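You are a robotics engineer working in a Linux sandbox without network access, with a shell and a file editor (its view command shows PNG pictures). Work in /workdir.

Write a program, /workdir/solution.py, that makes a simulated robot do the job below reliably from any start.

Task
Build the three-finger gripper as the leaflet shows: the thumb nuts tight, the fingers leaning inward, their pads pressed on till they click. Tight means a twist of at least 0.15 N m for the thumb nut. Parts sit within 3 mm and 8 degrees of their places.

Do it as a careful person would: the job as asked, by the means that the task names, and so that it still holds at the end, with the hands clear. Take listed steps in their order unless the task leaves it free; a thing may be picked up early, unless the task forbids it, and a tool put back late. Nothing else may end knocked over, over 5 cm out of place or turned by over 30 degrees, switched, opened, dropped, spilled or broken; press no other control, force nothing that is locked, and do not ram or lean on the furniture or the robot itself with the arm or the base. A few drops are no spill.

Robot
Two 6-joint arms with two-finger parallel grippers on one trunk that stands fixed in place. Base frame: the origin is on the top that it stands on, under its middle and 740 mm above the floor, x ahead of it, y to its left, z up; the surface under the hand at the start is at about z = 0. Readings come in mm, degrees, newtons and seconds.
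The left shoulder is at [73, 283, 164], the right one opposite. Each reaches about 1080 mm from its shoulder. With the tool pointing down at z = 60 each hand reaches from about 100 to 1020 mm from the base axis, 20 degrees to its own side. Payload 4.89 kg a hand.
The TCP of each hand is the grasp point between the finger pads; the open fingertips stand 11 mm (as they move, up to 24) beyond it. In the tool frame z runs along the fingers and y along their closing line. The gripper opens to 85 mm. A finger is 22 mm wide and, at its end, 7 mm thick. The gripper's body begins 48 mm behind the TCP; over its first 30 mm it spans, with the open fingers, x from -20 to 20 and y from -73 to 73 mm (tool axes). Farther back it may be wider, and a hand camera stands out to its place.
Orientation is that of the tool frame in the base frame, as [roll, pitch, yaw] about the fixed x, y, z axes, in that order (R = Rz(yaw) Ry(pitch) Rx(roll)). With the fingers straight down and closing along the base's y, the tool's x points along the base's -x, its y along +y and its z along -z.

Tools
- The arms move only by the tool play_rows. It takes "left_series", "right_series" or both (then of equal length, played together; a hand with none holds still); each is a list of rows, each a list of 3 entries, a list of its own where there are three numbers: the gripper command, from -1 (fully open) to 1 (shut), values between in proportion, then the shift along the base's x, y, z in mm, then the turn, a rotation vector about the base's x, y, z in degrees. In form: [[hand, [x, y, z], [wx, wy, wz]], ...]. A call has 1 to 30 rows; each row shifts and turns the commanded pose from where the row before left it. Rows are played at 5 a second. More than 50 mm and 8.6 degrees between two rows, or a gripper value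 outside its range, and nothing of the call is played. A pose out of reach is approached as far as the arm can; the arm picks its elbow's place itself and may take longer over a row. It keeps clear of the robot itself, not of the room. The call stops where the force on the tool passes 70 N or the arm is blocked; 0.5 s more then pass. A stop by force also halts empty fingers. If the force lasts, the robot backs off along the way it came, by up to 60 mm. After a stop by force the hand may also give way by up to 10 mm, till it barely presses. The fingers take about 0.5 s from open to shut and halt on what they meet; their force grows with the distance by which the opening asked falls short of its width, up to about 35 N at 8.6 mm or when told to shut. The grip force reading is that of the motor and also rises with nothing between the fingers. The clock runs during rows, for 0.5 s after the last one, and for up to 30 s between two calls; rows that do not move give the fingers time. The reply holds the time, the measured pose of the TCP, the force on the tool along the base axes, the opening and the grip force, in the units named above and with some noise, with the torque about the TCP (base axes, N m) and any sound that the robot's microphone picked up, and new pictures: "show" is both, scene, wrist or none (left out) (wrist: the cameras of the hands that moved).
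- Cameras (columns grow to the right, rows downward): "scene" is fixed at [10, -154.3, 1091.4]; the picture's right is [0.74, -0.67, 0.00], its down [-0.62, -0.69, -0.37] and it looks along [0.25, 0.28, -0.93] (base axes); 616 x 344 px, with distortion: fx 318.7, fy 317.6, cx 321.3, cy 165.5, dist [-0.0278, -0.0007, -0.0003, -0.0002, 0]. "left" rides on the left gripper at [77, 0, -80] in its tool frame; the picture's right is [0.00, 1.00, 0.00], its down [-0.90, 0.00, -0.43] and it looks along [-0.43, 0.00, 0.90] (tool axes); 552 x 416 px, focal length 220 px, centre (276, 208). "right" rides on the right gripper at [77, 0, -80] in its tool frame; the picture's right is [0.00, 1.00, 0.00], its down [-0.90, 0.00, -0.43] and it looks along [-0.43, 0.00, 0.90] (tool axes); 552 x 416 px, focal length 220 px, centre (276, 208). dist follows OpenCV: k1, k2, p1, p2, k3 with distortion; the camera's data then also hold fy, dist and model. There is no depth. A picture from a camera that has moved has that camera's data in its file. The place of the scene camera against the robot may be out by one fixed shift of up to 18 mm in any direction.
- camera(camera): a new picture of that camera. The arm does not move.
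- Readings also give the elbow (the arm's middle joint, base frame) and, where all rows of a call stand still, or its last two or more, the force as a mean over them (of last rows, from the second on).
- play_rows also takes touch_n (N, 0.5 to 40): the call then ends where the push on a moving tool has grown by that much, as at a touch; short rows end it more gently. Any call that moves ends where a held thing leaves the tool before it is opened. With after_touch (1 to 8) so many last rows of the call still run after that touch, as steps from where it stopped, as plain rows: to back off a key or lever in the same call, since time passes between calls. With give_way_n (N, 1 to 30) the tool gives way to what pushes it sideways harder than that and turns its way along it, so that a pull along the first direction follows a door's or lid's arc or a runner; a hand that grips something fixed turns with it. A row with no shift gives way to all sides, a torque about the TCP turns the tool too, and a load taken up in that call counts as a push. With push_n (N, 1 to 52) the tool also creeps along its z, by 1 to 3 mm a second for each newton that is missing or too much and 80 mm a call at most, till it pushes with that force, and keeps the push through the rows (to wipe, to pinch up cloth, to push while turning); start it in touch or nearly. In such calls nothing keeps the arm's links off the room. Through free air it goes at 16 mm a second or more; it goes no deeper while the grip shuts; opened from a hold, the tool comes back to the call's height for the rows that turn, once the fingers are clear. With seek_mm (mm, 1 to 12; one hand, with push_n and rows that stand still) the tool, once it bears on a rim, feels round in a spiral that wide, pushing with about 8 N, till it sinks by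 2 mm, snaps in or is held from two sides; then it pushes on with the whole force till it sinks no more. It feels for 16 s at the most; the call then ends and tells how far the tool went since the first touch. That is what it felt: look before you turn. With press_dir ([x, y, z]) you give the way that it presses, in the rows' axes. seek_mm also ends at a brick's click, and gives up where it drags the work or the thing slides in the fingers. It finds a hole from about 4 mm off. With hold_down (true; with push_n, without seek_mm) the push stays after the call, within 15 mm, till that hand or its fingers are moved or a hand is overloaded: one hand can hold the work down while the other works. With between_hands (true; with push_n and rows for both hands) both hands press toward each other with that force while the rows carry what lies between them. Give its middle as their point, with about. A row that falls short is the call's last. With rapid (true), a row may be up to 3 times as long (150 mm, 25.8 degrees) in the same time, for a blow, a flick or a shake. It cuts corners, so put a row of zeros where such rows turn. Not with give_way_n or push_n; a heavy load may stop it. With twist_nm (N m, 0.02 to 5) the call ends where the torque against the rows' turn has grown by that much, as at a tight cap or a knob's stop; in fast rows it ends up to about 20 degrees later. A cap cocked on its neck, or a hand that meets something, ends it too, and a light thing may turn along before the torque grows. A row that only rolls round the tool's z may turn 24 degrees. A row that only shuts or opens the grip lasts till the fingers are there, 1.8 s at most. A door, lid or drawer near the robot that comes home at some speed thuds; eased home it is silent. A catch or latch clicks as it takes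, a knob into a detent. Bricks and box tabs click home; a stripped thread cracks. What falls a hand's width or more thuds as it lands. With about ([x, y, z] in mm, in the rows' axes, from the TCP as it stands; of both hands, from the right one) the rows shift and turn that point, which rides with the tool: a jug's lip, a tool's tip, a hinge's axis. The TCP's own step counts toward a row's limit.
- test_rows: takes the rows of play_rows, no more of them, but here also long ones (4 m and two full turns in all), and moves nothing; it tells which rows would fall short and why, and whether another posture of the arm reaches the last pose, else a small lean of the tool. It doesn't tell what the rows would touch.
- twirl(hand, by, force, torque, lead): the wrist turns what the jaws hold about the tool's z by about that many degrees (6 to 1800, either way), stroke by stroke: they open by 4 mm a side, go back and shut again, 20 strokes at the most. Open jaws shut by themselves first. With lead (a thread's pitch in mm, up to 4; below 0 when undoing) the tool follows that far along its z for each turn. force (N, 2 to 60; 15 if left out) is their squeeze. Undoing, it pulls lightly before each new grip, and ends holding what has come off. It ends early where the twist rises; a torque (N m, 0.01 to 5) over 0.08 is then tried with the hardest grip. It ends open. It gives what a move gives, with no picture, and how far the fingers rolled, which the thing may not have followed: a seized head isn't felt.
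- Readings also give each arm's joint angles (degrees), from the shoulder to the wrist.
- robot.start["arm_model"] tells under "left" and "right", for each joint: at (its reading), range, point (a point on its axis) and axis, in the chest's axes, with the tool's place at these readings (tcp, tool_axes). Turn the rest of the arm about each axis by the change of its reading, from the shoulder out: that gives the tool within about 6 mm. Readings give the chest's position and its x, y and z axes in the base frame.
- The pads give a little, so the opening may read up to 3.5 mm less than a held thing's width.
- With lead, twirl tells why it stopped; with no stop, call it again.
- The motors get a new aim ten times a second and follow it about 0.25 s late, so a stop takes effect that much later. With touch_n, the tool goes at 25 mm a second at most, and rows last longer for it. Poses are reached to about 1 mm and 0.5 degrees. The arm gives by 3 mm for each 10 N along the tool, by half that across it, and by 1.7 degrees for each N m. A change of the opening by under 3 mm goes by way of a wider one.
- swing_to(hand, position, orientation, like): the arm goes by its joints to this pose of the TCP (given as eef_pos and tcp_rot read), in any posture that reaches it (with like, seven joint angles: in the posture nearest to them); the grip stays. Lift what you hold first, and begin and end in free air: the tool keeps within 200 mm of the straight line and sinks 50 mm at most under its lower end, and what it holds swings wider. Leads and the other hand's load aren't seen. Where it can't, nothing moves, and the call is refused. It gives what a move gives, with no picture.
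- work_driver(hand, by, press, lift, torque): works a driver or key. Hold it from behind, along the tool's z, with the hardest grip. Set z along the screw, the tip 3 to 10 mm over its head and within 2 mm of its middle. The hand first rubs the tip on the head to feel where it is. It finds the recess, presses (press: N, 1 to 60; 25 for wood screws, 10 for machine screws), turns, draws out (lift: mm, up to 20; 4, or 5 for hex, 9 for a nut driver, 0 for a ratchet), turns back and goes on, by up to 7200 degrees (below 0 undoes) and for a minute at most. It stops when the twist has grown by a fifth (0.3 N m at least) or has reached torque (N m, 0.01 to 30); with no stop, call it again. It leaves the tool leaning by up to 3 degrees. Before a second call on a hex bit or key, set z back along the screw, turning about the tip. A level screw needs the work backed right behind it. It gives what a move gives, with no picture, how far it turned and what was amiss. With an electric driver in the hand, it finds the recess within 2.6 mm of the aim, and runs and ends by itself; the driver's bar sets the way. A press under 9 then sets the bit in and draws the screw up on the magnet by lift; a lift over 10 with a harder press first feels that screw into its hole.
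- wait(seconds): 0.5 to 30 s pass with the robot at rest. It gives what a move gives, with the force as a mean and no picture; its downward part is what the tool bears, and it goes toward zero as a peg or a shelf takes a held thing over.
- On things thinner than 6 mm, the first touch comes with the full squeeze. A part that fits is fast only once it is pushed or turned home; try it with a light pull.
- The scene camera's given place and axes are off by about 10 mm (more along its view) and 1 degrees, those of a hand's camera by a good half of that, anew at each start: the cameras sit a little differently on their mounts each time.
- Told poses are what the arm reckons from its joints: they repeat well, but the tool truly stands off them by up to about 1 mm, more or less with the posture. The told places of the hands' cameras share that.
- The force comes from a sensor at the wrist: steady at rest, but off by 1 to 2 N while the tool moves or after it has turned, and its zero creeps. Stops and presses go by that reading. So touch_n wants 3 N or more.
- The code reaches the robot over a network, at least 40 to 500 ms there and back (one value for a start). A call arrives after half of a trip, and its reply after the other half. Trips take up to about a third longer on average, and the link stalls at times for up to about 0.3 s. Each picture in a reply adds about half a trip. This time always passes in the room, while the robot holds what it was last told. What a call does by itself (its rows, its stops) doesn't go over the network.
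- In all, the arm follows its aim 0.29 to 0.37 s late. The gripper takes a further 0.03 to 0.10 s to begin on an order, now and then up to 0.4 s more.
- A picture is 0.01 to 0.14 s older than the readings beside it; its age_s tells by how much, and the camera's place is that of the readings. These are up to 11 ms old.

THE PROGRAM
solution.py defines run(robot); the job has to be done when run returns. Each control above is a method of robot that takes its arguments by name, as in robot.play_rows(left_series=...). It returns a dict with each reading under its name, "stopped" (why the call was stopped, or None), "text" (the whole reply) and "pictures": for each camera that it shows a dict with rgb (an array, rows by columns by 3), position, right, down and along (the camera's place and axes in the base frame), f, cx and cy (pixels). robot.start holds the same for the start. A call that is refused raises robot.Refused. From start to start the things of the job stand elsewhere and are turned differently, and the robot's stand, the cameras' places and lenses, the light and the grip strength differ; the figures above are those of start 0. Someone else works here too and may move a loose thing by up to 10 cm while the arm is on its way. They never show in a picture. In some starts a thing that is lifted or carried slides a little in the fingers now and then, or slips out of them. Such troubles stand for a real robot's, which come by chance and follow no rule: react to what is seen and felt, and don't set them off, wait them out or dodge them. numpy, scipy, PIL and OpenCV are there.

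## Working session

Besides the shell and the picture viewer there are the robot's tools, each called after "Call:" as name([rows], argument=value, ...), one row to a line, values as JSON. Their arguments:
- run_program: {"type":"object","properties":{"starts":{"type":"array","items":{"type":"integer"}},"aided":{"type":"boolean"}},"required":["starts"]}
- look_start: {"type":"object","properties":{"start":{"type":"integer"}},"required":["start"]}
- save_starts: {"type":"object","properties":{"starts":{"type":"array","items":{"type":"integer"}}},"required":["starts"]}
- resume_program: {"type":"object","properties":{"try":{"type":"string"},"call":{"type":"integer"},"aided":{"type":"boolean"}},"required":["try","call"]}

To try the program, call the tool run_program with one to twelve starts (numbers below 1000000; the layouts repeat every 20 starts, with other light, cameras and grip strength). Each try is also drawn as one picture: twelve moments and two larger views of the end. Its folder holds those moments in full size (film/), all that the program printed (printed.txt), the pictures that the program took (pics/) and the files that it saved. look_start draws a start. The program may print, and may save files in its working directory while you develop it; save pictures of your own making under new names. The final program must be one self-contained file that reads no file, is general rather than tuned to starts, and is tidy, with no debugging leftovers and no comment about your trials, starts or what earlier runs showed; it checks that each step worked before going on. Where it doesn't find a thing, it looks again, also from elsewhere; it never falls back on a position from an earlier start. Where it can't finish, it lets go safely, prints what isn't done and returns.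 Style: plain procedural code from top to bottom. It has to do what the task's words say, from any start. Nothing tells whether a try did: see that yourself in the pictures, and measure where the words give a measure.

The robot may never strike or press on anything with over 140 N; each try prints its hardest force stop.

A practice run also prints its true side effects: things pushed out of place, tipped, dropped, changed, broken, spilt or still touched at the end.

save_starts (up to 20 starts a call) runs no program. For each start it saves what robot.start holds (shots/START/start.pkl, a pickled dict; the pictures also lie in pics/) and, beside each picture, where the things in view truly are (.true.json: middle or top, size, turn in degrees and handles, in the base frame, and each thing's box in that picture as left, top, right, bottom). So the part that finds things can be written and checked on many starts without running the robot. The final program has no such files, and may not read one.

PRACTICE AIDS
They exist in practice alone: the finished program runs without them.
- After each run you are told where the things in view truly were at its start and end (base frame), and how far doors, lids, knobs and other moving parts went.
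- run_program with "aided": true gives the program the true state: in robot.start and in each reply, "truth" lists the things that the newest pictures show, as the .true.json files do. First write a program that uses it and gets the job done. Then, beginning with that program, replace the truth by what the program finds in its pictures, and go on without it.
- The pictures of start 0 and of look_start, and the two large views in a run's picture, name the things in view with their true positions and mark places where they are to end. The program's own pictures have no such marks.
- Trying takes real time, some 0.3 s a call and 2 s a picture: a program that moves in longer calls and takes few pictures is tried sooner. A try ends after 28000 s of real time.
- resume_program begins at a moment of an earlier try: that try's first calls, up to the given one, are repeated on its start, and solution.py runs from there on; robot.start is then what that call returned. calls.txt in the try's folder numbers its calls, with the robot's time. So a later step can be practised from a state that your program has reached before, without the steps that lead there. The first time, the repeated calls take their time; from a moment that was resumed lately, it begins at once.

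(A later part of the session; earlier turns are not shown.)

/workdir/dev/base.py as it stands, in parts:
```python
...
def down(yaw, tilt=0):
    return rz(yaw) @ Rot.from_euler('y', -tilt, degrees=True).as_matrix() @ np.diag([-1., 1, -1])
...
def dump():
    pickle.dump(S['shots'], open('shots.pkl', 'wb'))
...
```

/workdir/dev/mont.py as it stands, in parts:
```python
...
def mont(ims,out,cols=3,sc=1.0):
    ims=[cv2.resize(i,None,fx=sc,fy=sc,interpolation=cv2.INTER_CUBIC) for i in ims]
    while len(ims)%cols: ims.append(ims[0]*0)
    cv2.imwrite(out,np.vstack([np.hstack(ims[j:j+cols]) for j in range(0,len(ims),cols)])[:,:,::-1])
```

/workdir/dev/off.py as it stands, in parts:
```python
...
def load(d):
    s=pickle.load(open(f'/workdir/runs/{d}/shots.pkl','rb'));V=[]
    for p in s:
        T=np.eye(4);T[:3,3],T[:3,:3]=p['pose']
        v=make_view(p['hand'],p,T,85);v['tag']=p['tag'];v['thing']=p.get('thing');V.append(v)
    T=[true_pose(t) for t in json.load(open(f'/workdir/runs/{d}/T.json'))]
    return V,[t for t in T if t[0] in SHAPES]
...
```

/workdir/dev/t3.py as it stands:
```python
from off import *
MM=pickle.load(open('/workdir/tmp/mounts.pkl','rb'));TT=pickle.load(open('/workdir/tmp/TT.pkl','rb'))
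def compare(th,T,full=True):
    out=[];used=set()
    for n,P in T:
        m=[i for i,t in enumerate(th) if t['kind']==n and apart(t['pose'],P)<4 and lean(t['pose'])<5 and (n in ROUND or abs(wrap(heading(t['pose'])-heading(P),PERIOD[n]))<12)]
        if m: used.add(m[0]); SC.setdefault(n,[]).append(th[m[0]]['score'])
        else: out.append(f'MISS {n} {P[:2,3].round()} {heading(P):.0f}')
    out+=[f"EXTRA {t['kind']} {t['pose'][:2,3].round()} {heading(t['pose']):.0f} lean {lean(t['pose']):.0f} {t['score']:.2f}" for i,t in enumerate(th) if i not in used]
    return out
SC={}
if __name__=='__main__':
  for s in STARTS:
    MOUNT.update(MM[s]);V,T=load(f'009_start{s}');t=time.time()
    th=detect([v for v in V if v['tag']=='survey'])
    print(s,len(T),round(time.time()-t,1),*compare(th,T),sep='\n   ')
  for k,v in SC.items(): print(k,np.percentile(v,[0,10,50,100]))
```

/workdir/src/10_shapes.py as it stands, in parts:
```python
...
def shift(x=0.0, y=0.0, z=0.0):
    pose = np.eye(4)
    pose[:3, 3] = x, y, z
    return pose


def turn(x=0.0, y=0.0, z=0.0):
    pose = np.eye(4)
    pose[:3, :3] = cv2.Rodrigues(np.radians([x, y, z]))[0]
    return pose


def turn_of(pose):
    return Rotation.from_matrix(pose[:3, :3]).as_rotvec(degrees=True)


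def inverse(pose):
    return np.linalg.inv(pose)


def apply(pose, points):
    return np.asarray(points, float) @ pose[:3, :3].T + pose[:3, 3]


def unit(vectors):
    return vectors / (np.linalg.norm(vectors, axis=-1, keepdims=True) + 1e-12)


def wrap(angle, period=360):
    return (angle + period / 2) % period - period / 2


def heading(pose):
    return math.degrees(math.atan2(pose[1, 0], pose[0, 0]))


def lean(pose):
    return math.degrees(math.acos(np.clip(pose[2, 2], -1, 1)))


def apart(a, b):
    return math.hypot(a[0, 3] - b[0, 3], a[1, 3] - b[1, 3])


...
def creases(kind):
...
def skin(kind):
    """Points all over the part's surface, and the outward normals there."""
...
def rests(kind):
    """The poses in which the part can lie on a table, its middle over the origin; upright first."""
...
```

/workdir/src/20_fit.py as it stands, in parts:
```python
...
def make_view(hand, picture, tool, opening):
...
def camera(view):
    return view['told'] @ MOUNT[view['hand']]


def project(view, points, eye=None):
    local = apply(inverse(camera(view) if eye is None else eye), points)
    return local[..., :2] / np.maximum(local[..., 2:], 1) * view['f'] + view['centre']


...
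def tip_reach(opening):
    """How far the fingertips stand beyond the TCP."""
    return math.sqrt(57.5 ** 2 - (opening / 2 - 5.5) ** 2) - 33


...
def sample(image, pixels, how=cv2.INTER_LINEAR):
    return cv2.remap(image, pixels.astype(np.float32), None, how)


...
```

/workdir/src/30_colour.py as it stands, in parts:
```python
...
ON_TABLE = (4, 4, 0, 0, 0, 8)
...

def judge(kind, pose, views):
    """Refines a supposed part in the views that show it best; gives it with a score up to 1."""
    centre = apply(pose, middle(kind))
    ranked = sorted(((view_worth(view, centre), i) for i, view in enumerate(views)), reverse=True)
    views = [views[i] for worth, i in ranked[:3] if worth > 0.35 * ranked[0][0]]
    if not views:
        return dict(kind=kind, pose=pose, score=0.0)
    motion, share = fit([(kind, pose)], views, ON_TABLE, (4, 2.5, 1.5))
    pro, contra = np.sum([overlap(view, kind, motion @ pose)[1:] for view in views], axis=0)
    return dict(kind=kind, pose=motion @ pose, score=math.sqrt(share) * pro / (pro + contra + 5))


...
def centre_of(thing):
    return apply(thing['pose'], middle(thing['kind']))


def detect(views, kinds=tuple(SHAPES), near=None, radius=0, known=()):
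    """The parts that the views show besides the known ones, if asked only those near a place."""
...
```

```bash
cd /workdir; ls shots | tr '\n' ' '; ls shots/0 shots/0/pics; python3 - <<'E'
import pickle,json,glob,numpy as np
s=pickle.load(open('shots/0/start.pkl','rb'))
print({k:(v if k not in('pictures','text','arm_model') else '...') for k,v in s.items()})
print(json.dumps(s['arm_model']['left']))
t=json.load(open(glob.glob('shots/0/pics/*scene.true.json')[0]))
t=t if isinstance(t,list) else t.get('things',t)
for x in t[:30]: print(str(x)[:230])
E
```

```text
0 1 10 11 12 13 14 15 16 17 18 19 2 3 4 5 6 7 8 9 shots/0:
pics
start.pkl

shots/0/pics:
000_left.json
000_left.png
000_left.true.json
000_right.json
000_right.png
000_right.true.json
000_scene.json
000_scene.png
000_scene.true.json
{'stopped': None, 'text': '...', 'time': 0.0, 'left_eef_pos': [611.9, 337.6, 361.2], 'left_tcp_rot': [180.0, 0.1, 179.9], 'left_force': [0.0, 0.0, 0.0], 'left_wrist_torque': [0.0, 0.0, 0.0], 'left_grip_width': 85.3, 'left_grip_force': 0.0, 'left_joint angles': [-5.4, 6.7, 0.0, 80.8, 87.6, 90.0, -5.5], 'left_elbow': [110.1, 418.0, 586.1], 'right_eef_pos': [552.1, -99.0, 268.0], 'right_tcp_rot': [179.9, 0.0, 180.0], 'right_force': [0.0, 0.0, 0.0], 'right_wrist_torque': [0.0, 0.0, 0.0], 'right_grip_width': 85.3, 'right_grip_force': 0.2, 'right_joint angles': [19.9, 11.7, 0.0, 88.6, 100.4, 89.9, 19.9], 'right_elbow': [139.0, -384.0, 580.1], 'chest position': [-0.0, -0.1, 164.0], 'chest axes': [[1.0, -0.0002, 0.0], [0.0002, 1.0, 0.0], [0.0, 0.0, 1.0]], 'pictures': '...', 'arm_model': '...'}
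{"at": [-5.4, 6.69, 0.0, 80.82, 87.63, 90.03, -5.5], "range": [[-170.0, 170.0], [-95.0, 112.0], [0.0, 0.0], [2.0, 164.0], [-66.0, 273.0], [-170.0, 170.0], [-175.0, 175.0]], "point": [[60.0, 420.0, 0.0], [73.0, 282.6, 0.0], [73.0, 282.6, 0.0], [109.9, 417.7, 422.1], [499.8, 454.5, 439.2], [511.8, 328.1, 439.2], [611.5, 337.6, 339.4]], "axis": [[0.0, 0.0, -1.0], [-0.0941, 0.9956, 0.0], [0.0, 0.0, 0.0], [-0.0941, 0.9956, 0.0], [0.0941, -0.9956, 0.0], [0.9956, 0.0941, 0.0021], [-0.002, -0.0007, 1.0]], "slides": [false, false, false, false, false, false, false], "tcp": [611.8, 337.7, 197.3], "tool_axes": [[-1.0, 0.0018, -0.002], [0.0018, 1.0, 0.0007], [0.002, 0.0007, -1.0]]}
{'name': 'gripper housing', 'centre': [265.0, -2.0, 35.0], 'size': [144.0, 116.0, 69.0], 'yaw': 138.0, 'tilt': 0, 'foot_top_z': [0.0, 69.0], 'box': [324, 193, 368, 230]}
{'name': 'cylinder liner', 'centre': [303.0, 157.0, 14.0], 'size': [44.0, 44.0, 28.0], 'yaw': -131.0, 'tilt': 0, 'foot_top_z': [0.0, 28.0], 'box': [316, 166, 328, 180]}
{'name': 'piston', 'centre': [282.0, 289.0, 26.0], 'size': [37.0, 37.0, 52.0], 'yaw': -153.0, 'tilt': 0, 'foot_top_z': [0.0, 53.0], 'box': [289, 146, 299, 158]}
{'name': 'wedge cone', 'centre': [200.0, 358.0, 12.0], 'size': [32.0, 32.0, 24.0], 'yaw': 100.0, 'tilt': 0, 'foot_top_z': [0.0, 24.0], 'box': [261, 149, 269, 158]}
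{'name': 'cover plate', 'centre': [301.0, -177.0, 10.0], 'size': [96.0, 88.0, 19.0], 'yaw': 80.0, 'tilt': 0, 'foot_top_z': [0.0, 19.0], 'box': [377, 227, 407, 254]}
{'name': 'sliding jaw', 'centre': [133.0, 138.0, 16.0], 'size': [16.0, 34.0, 32.0], 'yaw': 176.0, 'tilt': 0, 'foot_top_z': [0.0, 32.0], 'box': [284, 202, 293, 214]}
{'name': 'gripper finger', 'centre': [344.0, 255.0, 26.0], 'size': [18.0, 31.0, 52.0], 'yaw': -86.0, 'tilt': 0, 'foot_top_z': [0.0, 52.0], 'box': [308, 141, 317, 153]}
{'name': 'sliding jaw', 'centre': [152.0, 286.0, 16.0], 'size': [16.0, 34.0, 32.0], 'yaw': 62.0, 'tilt': 0, 'foot_top_z': [0.0, 32.0], 'box': [265, 171, 272, 179]}
{'name': 'gripper finger', 'centre': [101.0, 0.0, 26.0], 'size': [18.0, 31.0, 52.0], 'yaw': 41.0, 'tilt': 0, 'foot_top_z': [0.0, 52.0], 'box': [303, 241, 313, 249]}
{'name': 'sliding jaw', 'centre': [374.0, 150.0, 16.0], 'size': [16.0, 34.0, 32.0], 'yaw': 98.0, 'tilt': 0, 'foot_top_z': [0.0, 32.0], 'box': [334, 158, 342, 169]}
{'name': 'gripper finger', 'centre': [78.0, 256.0, 26.0], 'size': [18.0, 31.0, 52.0], 'yaw': -122.0, 'tilt': 0, 'foot_top_z': [0.0, 52.0], 'box': [250, 188, 258, 198]}
{'name': 'thumb nut', 'centre': [418.0, -86.0, 9.0], 'size': [21.0, 21.0, 18.0], 'yaw': 128.0, 'tilt': 0, 'foot_top_z': [0.0, 18.0], 'box': [391, 199, 397, 205]}
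{'name': 'finger pad', 'centre': [167.0, -139.0, 10.0], 'size': [17.0, 17.0, 19.0], 'yaw': -147.0, 'tilt': 0, 'foot_top_z': [0.0, 19.0], 'box': [349, 261, 355, 267]}
{'name': 'thumb nut', 'centre': [338.0, -370.0, 9.0], 'size': [21.0, 21.0, 18.0], 'yaw': -53.0, 'tilt': 0, 'foot_top_z': [0.0, 18.0], 'box': [438, 278, 446, 285]}
{'name': 'finger pad', 'centre': [388.0, -278.0, 10.0], 'size': [17.0, 17.0, 19.0], 'yaw': 141.0, 'tilt': 0, 'foot_top_z': [0.0, 19.0], 'box': [426, 246, 433, 253]}
{'name': 'thumb nut', 'centre': [392.0, -219.0, 9.0], 'size': [21.0, 21.0, 18.0], 'yaw': -122.0, 'tilt': 0, 'foot_top_z': [0.0, 18.0], 'box': [414, 232, 421, 239]}
```

View /workdir/start0/pics/000_scene.png

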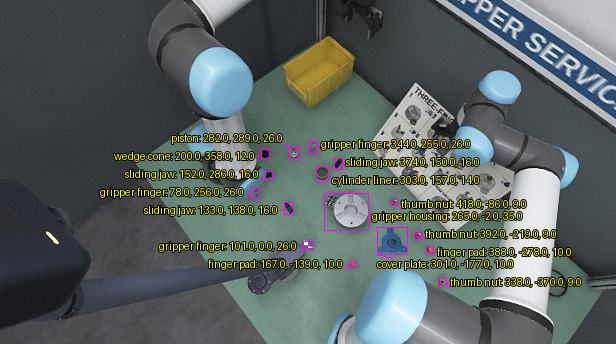

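```bash
cd /workdir/dev; cat > t4.py <<'E'
from t3 import *
G=np.stack(np.meshgrid(np.arange(-100,900,4.),np.arange(-760,760,4.),0.,indexing='ij'),-1)[:,:,0]
ims=[]
for s in (0,3,5,12):
    MOUNT.update(MM[s]);V,T=load(f'009_start{s}')
    best=np.zeros(G.shape[:2]);rgb=np.zeros(G.shape,np.uint8);bare=np.zeros(G.shape[:2],bool);anyb=bare.copy()
    for v in V:
        if v['tag']!='survey': continue
        px=project(v,G).astype(np.float32)
        c=cv2.remap(v['colours'],px,None,cv2.INTER_NEAREST,borderValue=HIDDEN)
        steep=unit(camera(v)[:3,3]-G)[...,2]*(c!=HIDDEN)
        m=steep>best;best[m]=steep[m];rgb[m]=sample(v['rgb'],px)[m];bare[m]=(c==TABLE)[m];anyb|=c==TABLE
    ims+=[rgb[::-1,::-1],np.dstack([bare*255,anyb*255,(best==0)*255]).astype(np.uint8)[::-1,::-1]]
mont(ims,'/workdir/tmp/a.png',4,1.2)
E
python3 t4.py
```

```text
(no output)
```

View /workdir/tmp/a.png

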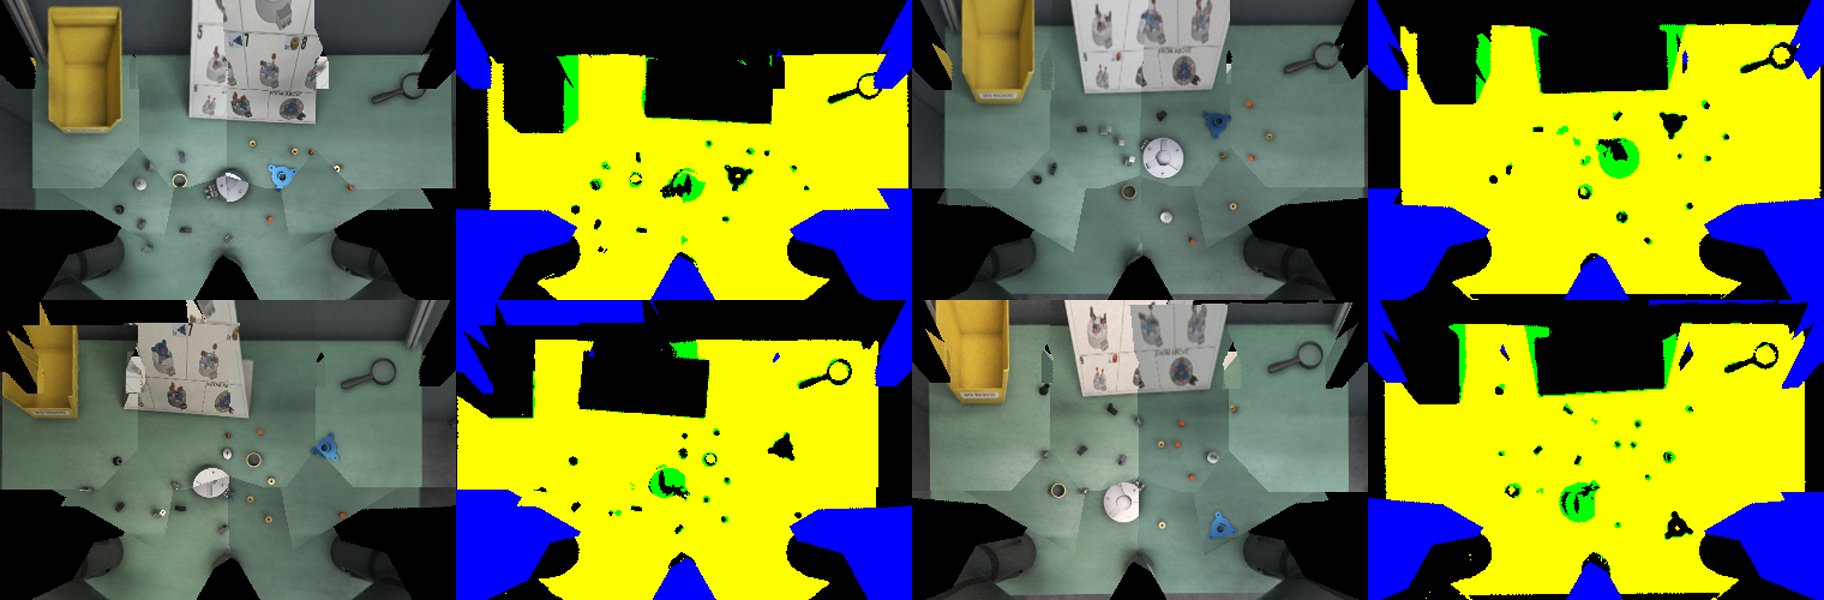

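```bash
cd /workdir; cat > src/40_move.py <<'E'
# ---------------------------------------------------------------- what stands where

LOOSE = []      # the parts that lie about
BUILT = []      # (kind, pose in the housing's frame) of all that is put together
HOUSING = {}    # per hand: where its camera sees the housing
CELL = 5
CELLS = np.stack(np.meshgrid(np.r_[-150:950:CELL], np.r_[-800:800:CELL], 0.0, indexing='ij'), -1)[:, :, 0]
SEEN = np.zeros(CELLS.shape[:2], bool)
BARE = np.zeros(CELLS.shape[:2], bool)


def assembly(hand):
    return [(kind, HOUSING[hand] @ seat) for kind, seat in BUILT]


def map_table(views):
    """Notes where the table is bare but for the kit."""
    SEEN[:] = BARE[:] = False
    for view in views:
        colours = cv2.remap(view['colours'], project(view, CELLS).astype(np.float32), None,
                            cv2.INTER_NEAREST, borderValue=HIDDEN)
        SEEN[colours != HIDDEN] = BARE[colours == TABLE] = True
    for kind, pose in assembly('left')[:1] + [(thing['kind'], thing['pose']) for thing in LOOSE]:
        radius = np.linalg.norm(creases(kind)[:, :2], axis=1).max() + 6
        BARE[np.linalg.norm(CELLS[..., :2] - pose[:2, 3], axis=2) < radius] = True


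def obstacles(hand, but=None):
    """Points on all that a hand may meet. Strange things count as tall if they are wide."""
    taken = SEEN & ~BARE
    wide = ndimage.binary_dilation(ndimage.distance_transform_edt(taken) * CELL > 45, np.ones((3, 3)), 11, taken)
    walls = CELLS[wide & ~ndimage.binary_erosion(wide)]
    clutter = CELLS[ndimage.binary_opening(taken & ~wide, np.ones((2, 2)))]
    parts = assembly(hand) + [(thing['kind'], thing['pose']) for thing in LOOSE if thing is not but]
    return np.vstack([walls + [0, 0, z] for z in range(0, 281, 20)]
                     + [clutter + [0, 0, z] for z in (10, 25, 40)]
                     + [apply(pose, skin(kind)[0][::11]) for kind, pose in parts])


def hand_boxes(opening):
    """Opposite corners of the boxes that hold one half of the hand, in the tool's frame."""
    gap, tip = opening / 2, tip_reach(opening)
    return np.array([[[-11, gap, tip - 7], [11, gap + 7.5, tip]],
                     [[-11, gap, tip - 36], [11, gap + 14, tip - 7]],
                     [[-20, gap, tip - 50], [20, gap + 33, tip - 36]],
                     [[-20, gap, -48], [20, 73, tip - 50]],
                     [[-20, -1, -78], [20, 73, -48]],
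                     [[-40, -1, -290], [40, 42, -78]],
                     [[30, -1, -115], [100, 35, -68]]])


def clearance(pose, opening, cloud, load=0):
    """The gap between the hand and the cloud; a load takes up that radius round the fingertips."""
    local = apply(inverse(pose), cloud[(abs(cloud[:, :2] - pose[:2, 3]) < 320).all(1)])
    local = local[(abs(local[:, :2]) < 150).all(1)]
    local[:, 1] = abs(local[:, 1])
    gaps = [np.linalg.norm(local - [0, 0, tip_reach(opening)], axis=1) - load] if load else []
    for low, high in hand_boxes(opening):
        out = np.maximum(low - local, local - high)
        gaps.append(np.linalg.norm(np.maximum(out, 0), axis=1) + np.minimum(out.max(1), 0))
    return np.concatenate(gaps).min(initial=50)


def lowest(pose, opening):
    """The height of the hand's lowest corner."""
    low, high = hand_boxes(opening).transpose(1, 0, 2) * [pose[2, 0], -abs(pose[2, 1]), pose[2, 2]]
    return pose[2, 3] + np.minimum(low, high).sum(1).min()


# ---------------------------------------------------------------- moving the hands

SIDE = {'left': 1, 'right': -1}
DOWN = np.diag([-1.0, 1, -1, 1])    # fingers down, camera towards the robot
WRIST, WRIST_OFFSET = 242, 133      # the wrist's distance from the TCP and from the arm's plane
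HIGH = 370                          # at this height a hand clears all that stands on the table
NOW = {}        # the robot and its latest readings
AIM = {}        # per hand: the commanded pose
GAP = {}        # per hand: the commanded opening


class Trouble(Exception):
    """A step did not go as it should."""


def call(control, **arguments):
    try:
        NOW.update(getattr(NOW['robot'], control)(**arguments))
    except NOW['robot'].Refused as refusal:
        raise Trouble(f'{control} was refused: {refusal}') from refusal


def tool(hand):
    pose = shift(*NOW[hand + '_eef_pos'])
    pose[:3, :3] = Rotation.from_euler('xyz', NOW[hand + '_tcp_rot'], degrees=True).as_matrix()
    return pose


def arm_base(hand):
    return NOW['chest position'] + np.dot(NOW['arm_model'][hand]['point'][0], NOW['chest axes'])


def rows_along(hand, path, stride=45, swing=8.4):
    rows = []
    for here, there in zip([AIM[hand], *path], path):
        move, spin = there[:3, 3] - here[:3, 3], turn_of(there @ inverse(here))
        count = max(1, math.ceil(np.linalg.norm(move) / stride), math.ceil(np.linalg.norm(spin) / swing))
        rows += [[1 - GAP[hand] / 42.5, (move / count).round(4).tolist(), (spin / count).round(4).tolist()]] * count
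    return rows


def play(hand, path, stride=45, **options):
    """Moves a hand through the poses; tells whether it got to the last."""
    rows = rows_along(hand, [*path, path[-1]], stride)
    for first in range(0, len(rows), 30):
        call('play_rows', **{hand + '_series': rows[first:first + 30]}, **options)
        if NOW['stopped']:
            break
    off = inverse(path[-1]) @ tool(hand)
    miss = max(np.linalg.norm(off[:3, 3]), 2 * np.linalg.norm(turn_of(off)))
    AIM[hand] = tool(hand) if NOW['stopped'] or miss > 1 else path[-1]
    return not NOW['stopped'] and miss < 4


def move(hand, path, **options):
    if not play(hand, path, **options):
        raise Trouble(f'the {hand} hand did not get to its aim ({NOW["stopped"] or "out of reach"})')


def set_gap(hand, opening):
    GAP[hand] = opening
    play(hand, [AIM[hand]])
    return NOW[hand + '_grip_width']


def in_reach(hand, path):
    try:
        reply = NOW['robot'].test_rows(**{hand + '_series': rows_along(hand, path, 1000, 180)})
    except NOW['robot'].Refused:
        return False
    return 'every row is in reach' in reply['text']


def arm_heading(hand, radius, bearing):
    return bearing + SIDE[hand] * math.degrees(math.asin(min(1, WRIST_OFFSET / radius)))


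def posture(hand, pose):
    """The wrist's distance and bearing from the arm's base, its roll, and the tool's lean about two axes."""
    tilt = unit(np.cross([0, 0, -1], pose[:3, 2])) * lean(pose @ DOWN)
    x, y, _ = apply(pose, [0, 0, -WRIST]) - arm_base(hand)
    radius, bearing = math.hypot(x, y), math.degrees(math.atan2(y, x))
    ahead = arm_heading(hand, radius, bearing)
    roll = wrap(heading(turn(*-tilt) @ pose @ DOWN) - ahead)
    return np.array([radius, bearing, roll, *apply(turn(z=-ahead), tilt)[:2]])


def pose_at(hand, stance, height):
    radius, bearing, roll, sideways, inward = stance
    pose = turn(z=arm_heading(hand, radius, bearing)) @ turn(sideways, inward) @ turn(z=roll) @ DOWN
    x, y, _ = arm_base(hand) + apply(turn(z=bearing), [radius, 0, 0]) + WRIST * pose[:3, 2]
    return shift(x, y, height) @ pose


def handy(hand, pose):
    """Whether a pose is away from the joints' ends and keeps the forearm well off the table."""
    radius, _, roll, _, inward = posture(hand, pose)
    return 215 < radius < 890 and abs(roll) < 160 and inward > lean(pose @ DOWN) - 85


def route(hand, start, end, cloud=None, load=0):
    """Up, round the arm's base as low as the cloud allows, and down."""
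    a, b = posture(hand, start), posture(hand, end)
    for height in np.r_[max(start[2, 3], end[2, 3], 95 + load):HIGH:25, HIGH]:
        if cloud is None or all(clearance(pose_at(hand, stance, height), 50, cloud, load) > 15
                                for stance in np.linspace(a, b, 24)):
            break
    corners = 2 + int(max(abs(a - b)[1:] / [16, 45, 25, 25]))
    return [pose_at(hand, stance, height) for stance in np.linspace(a, b, corners)] + [end]


def park(hand):
    place = shift(400, 500 * SIDE[hand], HIGH) @ DOWN
    if not np.allclose(AIM[hand], place, atol=5):
        move(hand, route(hand, AIM[hand], place))


def make_room(hand):
    park('left' if hand == 'right' else 'right')


def travel(hand, end, load=0):
    make_room(hand)
    move(hand, route(hand, AIM[hand], end, obstacles(hand), load))


def look(hand):
    call('camera', camera=hand)
    return make_view(hand, NOW['pictures'][hand], tool(hand), NOW[hand + '_grip_width'])


E
cat > src/50_survey.py <<'E'
# ---------------------------------------------------------------- looking for the kit

OUTLOOKS = ((330, 540, 90), (420, 440, 0), (420, 130, 0), (300, 280, -30), (220, 130, 60))


def survey(height=320, swing=0):
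    """Pictures of the whole table from both hands."""
    views = []
    for hand, side in SIDE.items():
        make_room(hand)
        GAP[hand] = 85
        for x, y, yaw in OUTLOOKS:
            path = route(hand, AIM[hand], shift(x, side * y, height) @ turn(z=side * yaw + swing) @ DOWN)
            if in_reach(hand, path):
                move(hand, path)
                views.append(look(hand))
    return views


def look_around(hand, point, height, count=3):
    """Pictures of a place from sides as different as the arm can reach."""
    make_room(hand)
    cloud, poses = obstacles(hand), []
    for rise, ahead in ((0, 30), (40, -40), (110, -80), (200, -80)):
        poses = [shift(*point[:2], height + rise) @ turn(z=yaw) @ shift(ahead) @ DOWN for yaw in range(0, 360, 30)]
        poses = [pose for pose in poses if handy(hand, pose) and abs(posture(hand, pose)[2]) < 135
                 and clearance(pose, 85, cloud) > 15 and in_reach(hand, route(hand, AIM[hand], pose))]
        if len(poses) > count:
            break
    poses.sort(key=lambda pose: posture(hand, pose)[2])
    views = []
    for i in np.unique(np.linspace(0, len(poses) - 1, count).round().astype(int)) if poses else ():
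        travel(hand, poses[i])
        views.append(look(hand))
    return views


def calibrate(hand):
    """Finds the housing's pose and the camera's true seat together, from pictures taken all round."""
    views = look_around(hand, HOUSING[hand][:3, 3], 115)
    sightings = [thing for view in views for thing in detect([view], ['housing'], HOUSING[hand][:3, 3], 130)]
    if not sightings:
        return False
    moved = apart(sightings[-1]['pose'], HOUSING[hand]) > 30
    pose = sightings[-1]['pose'] if moved else max(sightings, key=belief)['pose']
    motion, share = fit([('housing', pose)], views, (5, 5, 0, 0, 0, 5), (16, 12, 12, 8, 8, 6, 4, 3, 2, 1.5),
                        mount_slack=(5, 5, 5, 0.5, 0.5, 0.5))
    if moved or share < 0.6:
        HOUSING[hand], MOUNT[hand] = pose, np.eye(4)
        return False
    HOUSING[hand] = motion @ pose
    return True


def find_kit():
    """Finds the housing, sets both cameras right on it, and then finds the loose parts."""
    BUILT.append(('housing', np.eye(4)))
    for swing in (0, 50, -50):
        views = survey(swing=swing)
        sightings = [thing for view in views for thing in detect([view], ['housing'])]
        if not sightings:
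            continue
        pose = max(sightings, key=belief)['pose']
        for hand in reversed(SIDE):
            HOUSING.update({'left': pose, hand: pose})
            map_table(views)
            if not (calibrate(hand) or calibrate(hand)):
                break
            pose = HOUSING[hand]
        else:
            list_parts(views)
            return
    raise Trouble('the housing was not found')


def fixed_things(hand):
    return [dict(kind=kind, pose=pose, score=1.0) for kind, pose in assembly(hand)]


def list_parts(views):
    LOOSE[:] = detect(views, [kind for kind in SHAPES if kind != 'housing'], known=fixed_things('left'))
    map_table(views)


E
cat > dev/debug.py <<'E'


# ================================================================ development wrapper
import pickle as _pk, time as _tm, traceback as _tb, sys as _sys
np.set_printoptions(precision=2, suppress=True, linewidth=200)
_D = dict(n=0, views=[], log=None, t0=_tm.time())
def vec(M): return np.r_[M[:3,3], turn_of(M)]
def log(*a):
    if _D['log'] is None: _D['log'] = open('log.txt', 'w')
    print(*a, file=_D['log'], flush=True)
def print(*a, _p=print, **k):
    _p(*a, **k)
    if 'file' not in k: log('PRINT', *a)
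class _Robot:
    def __init__(s, r): s.r = r; s.start = r.start; s.Refused = r.Refused
    def __getattr__(s, name):
        def f(**kw):
            _D['n'] += 1
            r = getattr(s.r, name)(**kw)
            h = kw.get('hand') or kw.get('camera') or ('left' if 'left_series' in kw else 'right')
            o = {k: v for k, v in kw.items() if 'series' not in k and k != 'hand'}
            if name == 'test_rows':
                if 'every row' not in r['text']: log(f"  #{_D['n']} test {h}", r['text'][:170].replace('\n', ' '))
            elif name == 'camera': log(f"  #{_D['n']} pic {len(_D['views'])} {h}")
            else:
                extra = [l for l in r['text'].split('\n') if not l.startswith(('left_', 'right_', 'time', 'chest')) and l.strip()]
                log(f"  #{_D['n']} t={r['time']} {name[:4]} {h} {len(kw.get(h + '_series', []))} {o or ''} p{r[h + '_eef_pos']} r{r[h + '_tcp_rot']} F{r[h + '_force']} T{r[h + '_wrist_torque']} w{r[h + '_grip_width']} f{r[h + '_grip_force']}", r['stopped'] or '', *extra)
            return r
        return f
_look = look
def look(hand):
    v = _look(hand); v['id'] = len(_D['views'])
    _D['views'].append(dict({k: v[k] for k in ('hand', 'told', 'tool', 'opening', 'f', 'centre', 'id')}, png=cv2.imencode('.png', v['rgb'])[1], mount=MOUNT[hand], n=_D['n'], fits=[]))
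    return v
_fit = fit
def fit(group, views, slack, *a, **k):
    m, s = _fit(group, views, slack, *a, **k)
    who = _sys._getframe(1).f_code.co_name
    if who != 'judge':
        fr = k.get('frame'); fr = shift(*group[0][1][:3, 3]) if fr is None else fr
        log('    fit', who, group[0][0], len(group), [v['id'] for v in views], vec(inverse(fr) @ m @ fr), round(s, 2))
        for v in views: _D['views'][v['id']]['fits'].append([(kk, m @ p) for kk, p in group])
    return m, s
_STATE = ('LOOSE', 'BUILT', 'HOUSING', 'SEEN', 'BARE', 'MOUNT', 'AIM', 'GAP')
def checkpoint(tag):
    log('==== ', tag, 'call', _D['n'], 'wall', round(_tm.time() - _D['t0']))
    st = {k: globals()[k] for k in _STATE}; st['NOW'] = {k: v for k, v in NOW.items() if k not in ('robot', 'pictures', 'truth')}; st['n'] = _D['n']
    _D.setdefault('states', {})[tag] = _pk.loads(_pk.dumps(st))
if 'install' in globals():
    _install = install
    def install(kind, *a):
        checkpoint(f'{len(BUILT)}{kind}')
        if len(BUILT) == 1:
            for h in SIDE: log(h, vec(MOUNT[h]), vec(HOUSING[h]))
            for t in LOOSE: log('   ', t['kind'], vec(t['pose']), round(t['score'], 2))
        return _install(kind, *a)
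_run = run
RESUME = None
def restore(robot):
    import base64, zlib
    st = _pk.loads(zlib.decompress(base64.b64decode(RESUME)))
    for k in _STATE:
        if isinstance(st[k], dict): globals()[k].update(st[k])
        else: globals()[k][:] = st[k]
    NOW.update(st['NOW'], robot=robot); _D['n'] = st['n']
def resumed(robot):
    restore(robot); build()
def run(robot):
    try:
        (resumed if RESUME else _run)(_Robot(robot))
    except Exception:
        print(_tb.format_exc()[-1500:])
    finally:
        checkpoint('end')
        _pk.dump(_D['views'], open('views.pkl', 'wb')); _pk.dump(_D['states'], open('states.pkl', 'wb'))
E
cat runs/009_start0/calls.txt | head -20; cat runs/008_*/calls.txt 2>/dev/null| head -8 | cut -c1-200; ls runs runs/009_start0
```

```text
1 1.0 s play_rows
2 3.3 s play_rows
3 4.6 s play_rows
4 7.7 s play_rows
5 9.3 s play_rows
6 9.6 s camera
7 12.4 s play_rows
8 12.7 s camera
9 14.7 s play_rows
10 15.0 s camera
11 18.4 s play_rows
12 18.7 s camera
13 21.3 s play_rows
14 23.8 s play_rows
15 25.3 s play_rows
16 25.6 s camera
17 28.2 s play_rows
18 28.5 s camera
19 30.6 s play_rows
20 30.9 s camera
1 2.1 s play_rows
2 4.6 s play_rows
3 6.7 s play_rows
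4 8.1 s wait
5 9.5 s play_rows
6 11.0 s play_rows
7 12.5 s play_rows
8 14.0 s play_rows
runs:
002_start1
003_start0
004_start1
005_start1
006_start1
007_start1
008_start1
009_start0
009_start11
009_start12
009_start18
009_start3
009_start5
009_start7
009_start9
010_start0
010_start1
010_start2

runs/009_start0:
T.json
calls.txt
film
film.png
pics
printed.txt
shots.pkl
solution.py
```

```bash
cd /workdir; grep -c test_rows runs/010_start0/calls.txt; head -5 runs/010_start0/calls.txt; cat > src/60_handle.py <<'E'
# ---------------------------------------------------------------- picking up and setting down

ANY, FLAT = range(0, 360, 30), (0, 180)
# Per kind: where it can be gripped, as (x, z, width, yaws of the hand). The first serves to fit it.
HOLDS = {'liner': [(0, 26, 43.6, ANY), (0, 12, 43.6, ANY)],
         'piston': [(0, 42, 9.8, ANY), (0, 21, 16, ANY)],
         'cone': [(0, 17.5, 20, ANY)],
         'jaw': [(9.6, 21, 9.8, FLAT), (9.6, 20, 12, (90, 270))],
         'plate': [(0, 12, 28.8, ANY)],
         'nut': [(0, 13, 20.4, ANY), (0, 8, 20.4, ANY)],
         'finger': [(0, 10, 18, FLAT), (14, 49, 6, ANY)],
         'pad': [(0, 11, 16.8, ANY), (0, 7.5, 16.8, ANY)]}
PLAY = 16       # by how much the fingers open wider than what they are to grip
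STANDOFF = 70   # from how far a grasp is looked at
LOAD = {'plate': 58, 'piston': 45, 'finger': 45}


def grip_pose(hold, yaw, tilt=0):
    """The tool in the part's frame. A tilted hand's corner reaches no deeper than an upright hand."""
    x, z, width, _ = hold
    rise = 11 * abs(math.sin(math.radians(tilt))) + 5 * math.cos(math.radians(tilt)) - 5
    return shift(x, 0, z + rise) @ turn(z=yaw) @ turn(y=-tilt) @ DOWN @ shift(z=5 - tip_reach(width))


def backed(pose, by=STANDOFF):
    return pose @ shift(z=-by)


def visit(hand, start, pose, by=STANDOFF):
    return route(hand, start, backed(pose, by)) + [pose, backed(pose, by)]


def ranked(hand, choices, opening, cloud):
    """Of (tool pose, cost, ...), those that are free: first the cheap ones with room and an easy wrist."""
    rated = []
    for choice in choices:
        pose, cost = choice[:2]
        if handy(hand, pose) and lowest(pose, opening) > 0.9:
            room = min(clearance(backed(pose, by), wide, cloud) for by, wide in ((0, opening), (STANDOFF, 85)))
            if room > 0:
                rated.append((cost - min(room, 20) + abs(posture(hand, pose)[2]) / 40, len(rated), choice))
    return [choice for _, _, choice in sorted(rated)]


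def hands_for(thing):
    return sorted(SIDE, key=lambda hand: -SIDE[hand] * thing['pose'][1, 3])


def plan_fitting(thing, seat):
    """A hand and a grip from straight above that take the part to its seat."""
    kind, hold = thing['kind'], HOLDS[thing['kind']][0]
    for hand in hands_for(thing) if lean(thing['pose']) < 5 else ():
        cloud = obstacles(hand, thing)
        grips = [grip_pose(hold, yaw) for yaw in hold[3]]
        for pick, _, grip in ranked(hand, [(thing['pose'] @ grip, 0, grip) for grip in grips], hold[2] + PLAY, cloud):
            make_room(hand)
            way = visit(hand, AIM[hand], pick)
            seats = [seat @ turn(z=yaw) for yaw in range(0, 360, PERIOD.get(kind, 30))]
            places = [(HOUSING[hand] @ turned @ grip, 0, turned) for turned in seats]
            for place, _, turned in ranked(hand, places, hold[2] + 4, cloud) if in_reach(hand, way) else ():
                if in_reach(hand, way + visit(hand, way[-1], place)):
                    return dict(hand=hand, kind=kind, grip=grip, width=hold[2], seat=turned)
    return None


def free_spots(cloud):
    """Bare places on the table that both hands reach with ease, the roomiest first."""
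    clear = BARE.copy()
    cells = np.round((cloud[:, :2] - CELLS[0, 0, :2]) / CELL).astype(int)
    clear[tuple(np.clip(cells, 0, np.subtract(clear.shape, 1)).T)] = False
    room = np.minimum(ndimage.distance_transform_edt(clear) * CELL, 90) - abs(CELLS[..., 0] - 330) / 20
    for hand in SIDE:
        room[abs(np.linalg.norm((CELLS - arm_base(hand))[..., :2], axis=2) - 570) > 250] = 0
    for _ in range(3):
        spot = CELLS[np.unravel_index(room.argmax(), room.shape)]
        room[np.linalg.norm(CELLS - spot, axis=2) < 80] = 0
        yield spot


def plan_shifting(thing):
    """A hand and any grip that take the part to a better place, standing it up as far as they can."""
    kind, pose = thing['kind'], thing['pose']
    for rest in sorted(rests(kind), key=lean):
        for hand in hands_for(thing) if lean(rest) < max(1, lean(pose) - 25) else ():
            cloud, picks = obstacles(hand, thing), []
            for rank, hold in enumerate(HOLDS[kind][::-1] if kind in ROUND else HOLDS[kind]):
                for grip in [grip_pose(hold, yaw, tilt) for yaw in hold[3] for tilt in range(-180, 180, 15)]:
                    for lying in (pose, rest):
                        grip = shift(*lying[2, :3] * np.clip(1 - lowest(lying @ grip, hold[2]), 0, 6)) @ grip
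                    leans = [lean(lying @ grip @ DOWN) for lying in (pose, rest)]
                    if max(leans) < 65 and max(abs((lying @ grip)[2, 1]) for lying in (pose, rest)) < 0.15:
                        picks.append((pose @ grip, max(leans) / 3 + 8 * rank, grip, hold[2]))
            for pick, _, grip, width in ranked(hand, picks, max(hold[2] for hold in HOLDS[kind]) + PLAY, cloud):
                make_room(hand)
                way = visit(hand, AIM[hand], pick)
                if not in_reach(hand, way):
                    continue
                spots = [shift(*spot) @ turn(z=yaw) @ rest for spot in free_spots(cloud) for yaw in ANY]
                places = [(spot @ grip, i // len(ANY) * 3, spot) for i, spot in enumerate(spots)]
                for place, _, spot in ranked(hand, places, width + PLAY, cloud)[:8]:
                    if in_reach(hand, way + visit(hand, way[-1], place)):
                        return dict(hand=hand, kind=kind, grip=grip, width=width, spot=spot)
    return None


def confirm(thing, views):
    """Refines a loose part's pose in close views, and makes sure that it is still there."""
    seen = judge(thing['kind'], thing['pose'], views[-1:], (8, 6, 4, 2.5, 1.5))
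    log('    confirm', thing['kind'], vec(inverse(thing['pose']) @ seen['pose']), round(seen['score'], 2))
    if seen['score'] < 0.45:
        raise Trouble(f'the {thing["kind"]} is not where it was')
    motion, _ = fit([(thing['kind'], seen['pose'])], views, (2, 2, 0.3, 0, 0, 4))
    thing['pose'] = motion @ seen['pose']


def pick_up(thing, job):
    hand, grip, width = job['hand'], job['grip'], job['width']
    GAP[hand] = 85
    travel(hand, backed(thing['pose'] @ grip))
    views = [look(hand)]
    confirm(thing, views)
    GAP[hand] = width + PLAY
    move(hand, [backed(thing['pose'] @ grip, 45)])
    move(hand, [thing['pose'] @ grip], touch_n=6)
    views.append(look(hand))
    confirm(thing, views)
    if apart(tool(hand), thing['pose'] @ grip) > 1:
        move(hand, [thing['pose'] @ grip])
    if abs(set_gap(hand, 0) - width) > 2.5:
        raise Trouble(f'the fingers did not close on the {job["kind"]}')
    off = inverse(thing['pose'] @ grip) @ tool(hand)
    log('    off', vec(off))
    job['grip'] = grip @ shift(off[0, 3], 0, off[2, 3]) @ turn(z=heading(off) * (job['kind'] == 'plate'))
    LOOSE[:] = [other for other in LOOSE if other is not thing]
    move(hand, [shift(z=10) @ AIM[hand], backed(AIM[hand])], stride=25)


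def check_hold(job, view):
    kind, hand = job['kind'], job['hand']
    if abs(NOW[hand + '_grip_width'] - job['width']) > 2.5:
        raise Trouble(f'the {kind} slipped out of the fingers')
    frame = view['tool'] @ shift(z=tip_reach(job['width']) - 5)
    for slack in ((3, 0.5, 0, 0, 0, 2), (3, 0.5, 3, 0, 5, 2)):
        motion, share = fit([(kind, view['tool'] @ inverse(job['grip']))], [view], slack, (8, 5, 3, 2, 1.5), frame=frame)


def set_down(job):
    hand, place = job['hand'], job['spot'] @ job['grip']
    travel(hand, backed(place), LOAD.get(job['kind'], 32))
    check_hold(job, look(hand))
    move(hand, [shift(z=15) @ place])
    play(hand, [shift(z=-3) @ place], stride=2, touch_n=4)
    pose = tool(hand) @ inverse(job['grip'])
    set_gap(hand, job['width'] + PLAY)
    move(hand, [backed(shift(z=1) @ AIM[hand])], stride=25)
    LOOSE.append(dict(kind=job['kind'], pose=job['spot'], score=1.0))


E
cat > src/70_build.py <<'E'
# ---------------------------------------------------------------- putting it together

STEPS = ([('liner', shift(z=12)), ('piston', shift(z=12)), ('cone', shift(z=40))]
         + [('jaw', turn(z=a) @ shift(34.4, 0, 40)) for a in SLOTS] + [('plate', shift(z=52))]
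         + [('nut', turn(z=a) @ shift(44, 0, 57)) for a in STUDS]
         + [('finger', turn(z=a) @ shift(44, 0, 57) @ turn(z=180)) for a in SLOTS]
         + [('pad', turn(z=a) @ shift(30, 0, 100)) for a in SLOTS])
# How far over its seat a part first meets the others.
ENTRY = {'liner': 40, 'piston': 40, 'cone': 25, 'jaw': 12, 'plate': 20, 'nut': 12, 'finger': 16, 'pad': 10}


def follow_housing(hand, views, others=()):
    motion, share = fit(assembly(hand), views, (3, 3, 0, 0, 0, 3), (6, 4, 2.5, 1.5), others=others)
    if share < 0.45:
        raise Trouble('the housing is not where it was')
    HOUSING[hand] = motion @ HOUSING[hand]


def insert(job):
    hand, kind = job['hand'], job['kind']
    views = []
    for height in (ENTRY[kind] + 40, ENTRY[kind] + 6):
        above = backed(HOUSING[hand] @ job['seat'] @ job['grip'], height)
        if views:
            move(hand, [above])
        else:
            travel(hand, above, LOAD.get(kind, 32))
        views.append(look(hand))
        check_hold(job, views[-1])
        follow_housing(hand, views[-1:], [(kind, tool(hand) @ inverse(job['grip']))])
    place = HOUSING[hand] @ job['seat'] @ job['grip']
    move(hand, [backed(place, ENTRY[kind] + 3)])
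    play(hand, [backed(place, -4)], stride=2.5, touch_n=4)
    log('    INSERT', kind, vec(inverse(place) @ tool(hand)))
    if tool(hand)[2, 3] - place[2, 3] > 3:
        call('play_rows', **{hand + '_series': rows_along(hand, [AIM[hand]]) * 3}, push_n=30 if kind == 'pad' else 10, seek_mm=3)
        AIM[hand] = tool(hand)
        log('    SEEK', kind, vec(inverse(place) @ tool(hand)))
    if kind == 'nut':
        for _ in range(4):
            call('twirl', hand=hand, by=1800, force=20, torque=0.22, lead=1)
            AIM[hand] = tool(hand)
            log('    TWIRL', kind, vec(inverse(place) @ tool(hand)))
            look(hand)
            if NOW['stopped']:
                break
    set_gap(hand, job['width'] + 7)
    move(hand, [backed(AIM[hand], 50 if kind == 'finger' else 25)], stride=15)
    set_gap(hand, 85)
    view = look(hand)
    fit([(kind, HOUSING[hand] @ job['seat'])], [view], (2, 2, 2, 0, 0, 3), (6, 4, 2.5, 1.5), others=assembly(hand))
    BUILT.append((kind, job['seat']))


def search(hand, point):
    views = look_around(hand, point, 190, 2)
    LOOSE[:] = [thing for thing in LOOSE if np.linalg.norm((centre_of(thing) - point)[:2]) > 140]
    LOOSE.extend(detect(views, list(HOLDS), point, 150, LOOSE + fixed_things(hand)))


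def install(kind, seat):
    for _ in range(4):
        thing = max((thing for thing in LOOSE if thing['kind'] == kind), key=belief)
        job = plan_fitting(thing, seat) or plan_shifting(thing)
        if not job:
            raise Trouble('no plan')
        log('  JOB', kind, job['hand'], 'seat' in job, vec(thing['pose']), posture(job['hand'], thing['pose'] @ job['grip']))
        try:
            pick_up(thing, job)
        except Trouble as trouble:
            print(trouble)
            set_gap(job['hand'], job['width'] + PLAY)
            move(job['hand'], [backed(AIM[job['hand']])])
            GAP[job['hand']] = 85
            search(job['hand'], centre_of(thing))
            continue
        if 'seat' in job:
            return insert(job)
        set_down(job)
    raise Trouble('gave up')


def build():
    for kind, seat in STEPS[len(BUILT) - 1:]:
        install(kind, seat)
    for hand in SIDE:
        park(hand)


def run(robot):
    NOW.update(robot.start, robot=robot)
    for hand in SIDE:
        AIM[hand], GAP[hand], MOUNT[hand] = tool(hand), 85, np.eye(4)
        move(hand, [shift(z=HIGH - AIM[hand][2, 3]) @ AIM[hand]])
    find_kit()
    build()
E
python3 - <<'E'
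import re
p='/workdir/src/30_colour.py';s=open(p).read()
s=s.replace("def judge(kind, pose, views):","def judge(kind, pose, views, reaches=(4, 2.5, 1.5)):").replace("views, ON_TABLE, (4, 2.5, 1.5))","views, ON_TABLE, reaches)")
open(p,'w').write(s)
E
cat > dev/mk.py <<'E'
import sys,glob,pickle,zlib,base64
s='\n\n\n'.join(open(f).read().strip('\n') for f in sorted(glob.glob('/workdir/src/*.py')))+'\n'
a=sys.argv[1:]
if a!=['final']:
    s+=open('/workdir/dev/debug.py').read()
    ex=[x for x in a if x.endswith('.py')];a=[x for x in a if x not in ex]
    if a:
        st=pickle.load(open(f'/workdir/runs/{a[0]}/states.pkl','rb'))[a[1]]
        s+=f"RESUME = {base64.b64encode(zlib.compress(pickle.dumps(st)))!r}\n";print('resume at call',st['n'])
    for x in ex: s+=open('/workdir/dev/'+x).read()
open('/workdir/solution.py','w').write(s);compile(s,'s','exec')
E
python3 dev/mk.py; python3 -m pyflakes solution.py 2>&1 | head
```

```text
798
1 1.0 s play_rows
2 3.1 s play_rows
3 4.4 s play_rows
4 7.3 s play_rows
5 7.6 s test_rows
python3.13: No module named pyflakes
```

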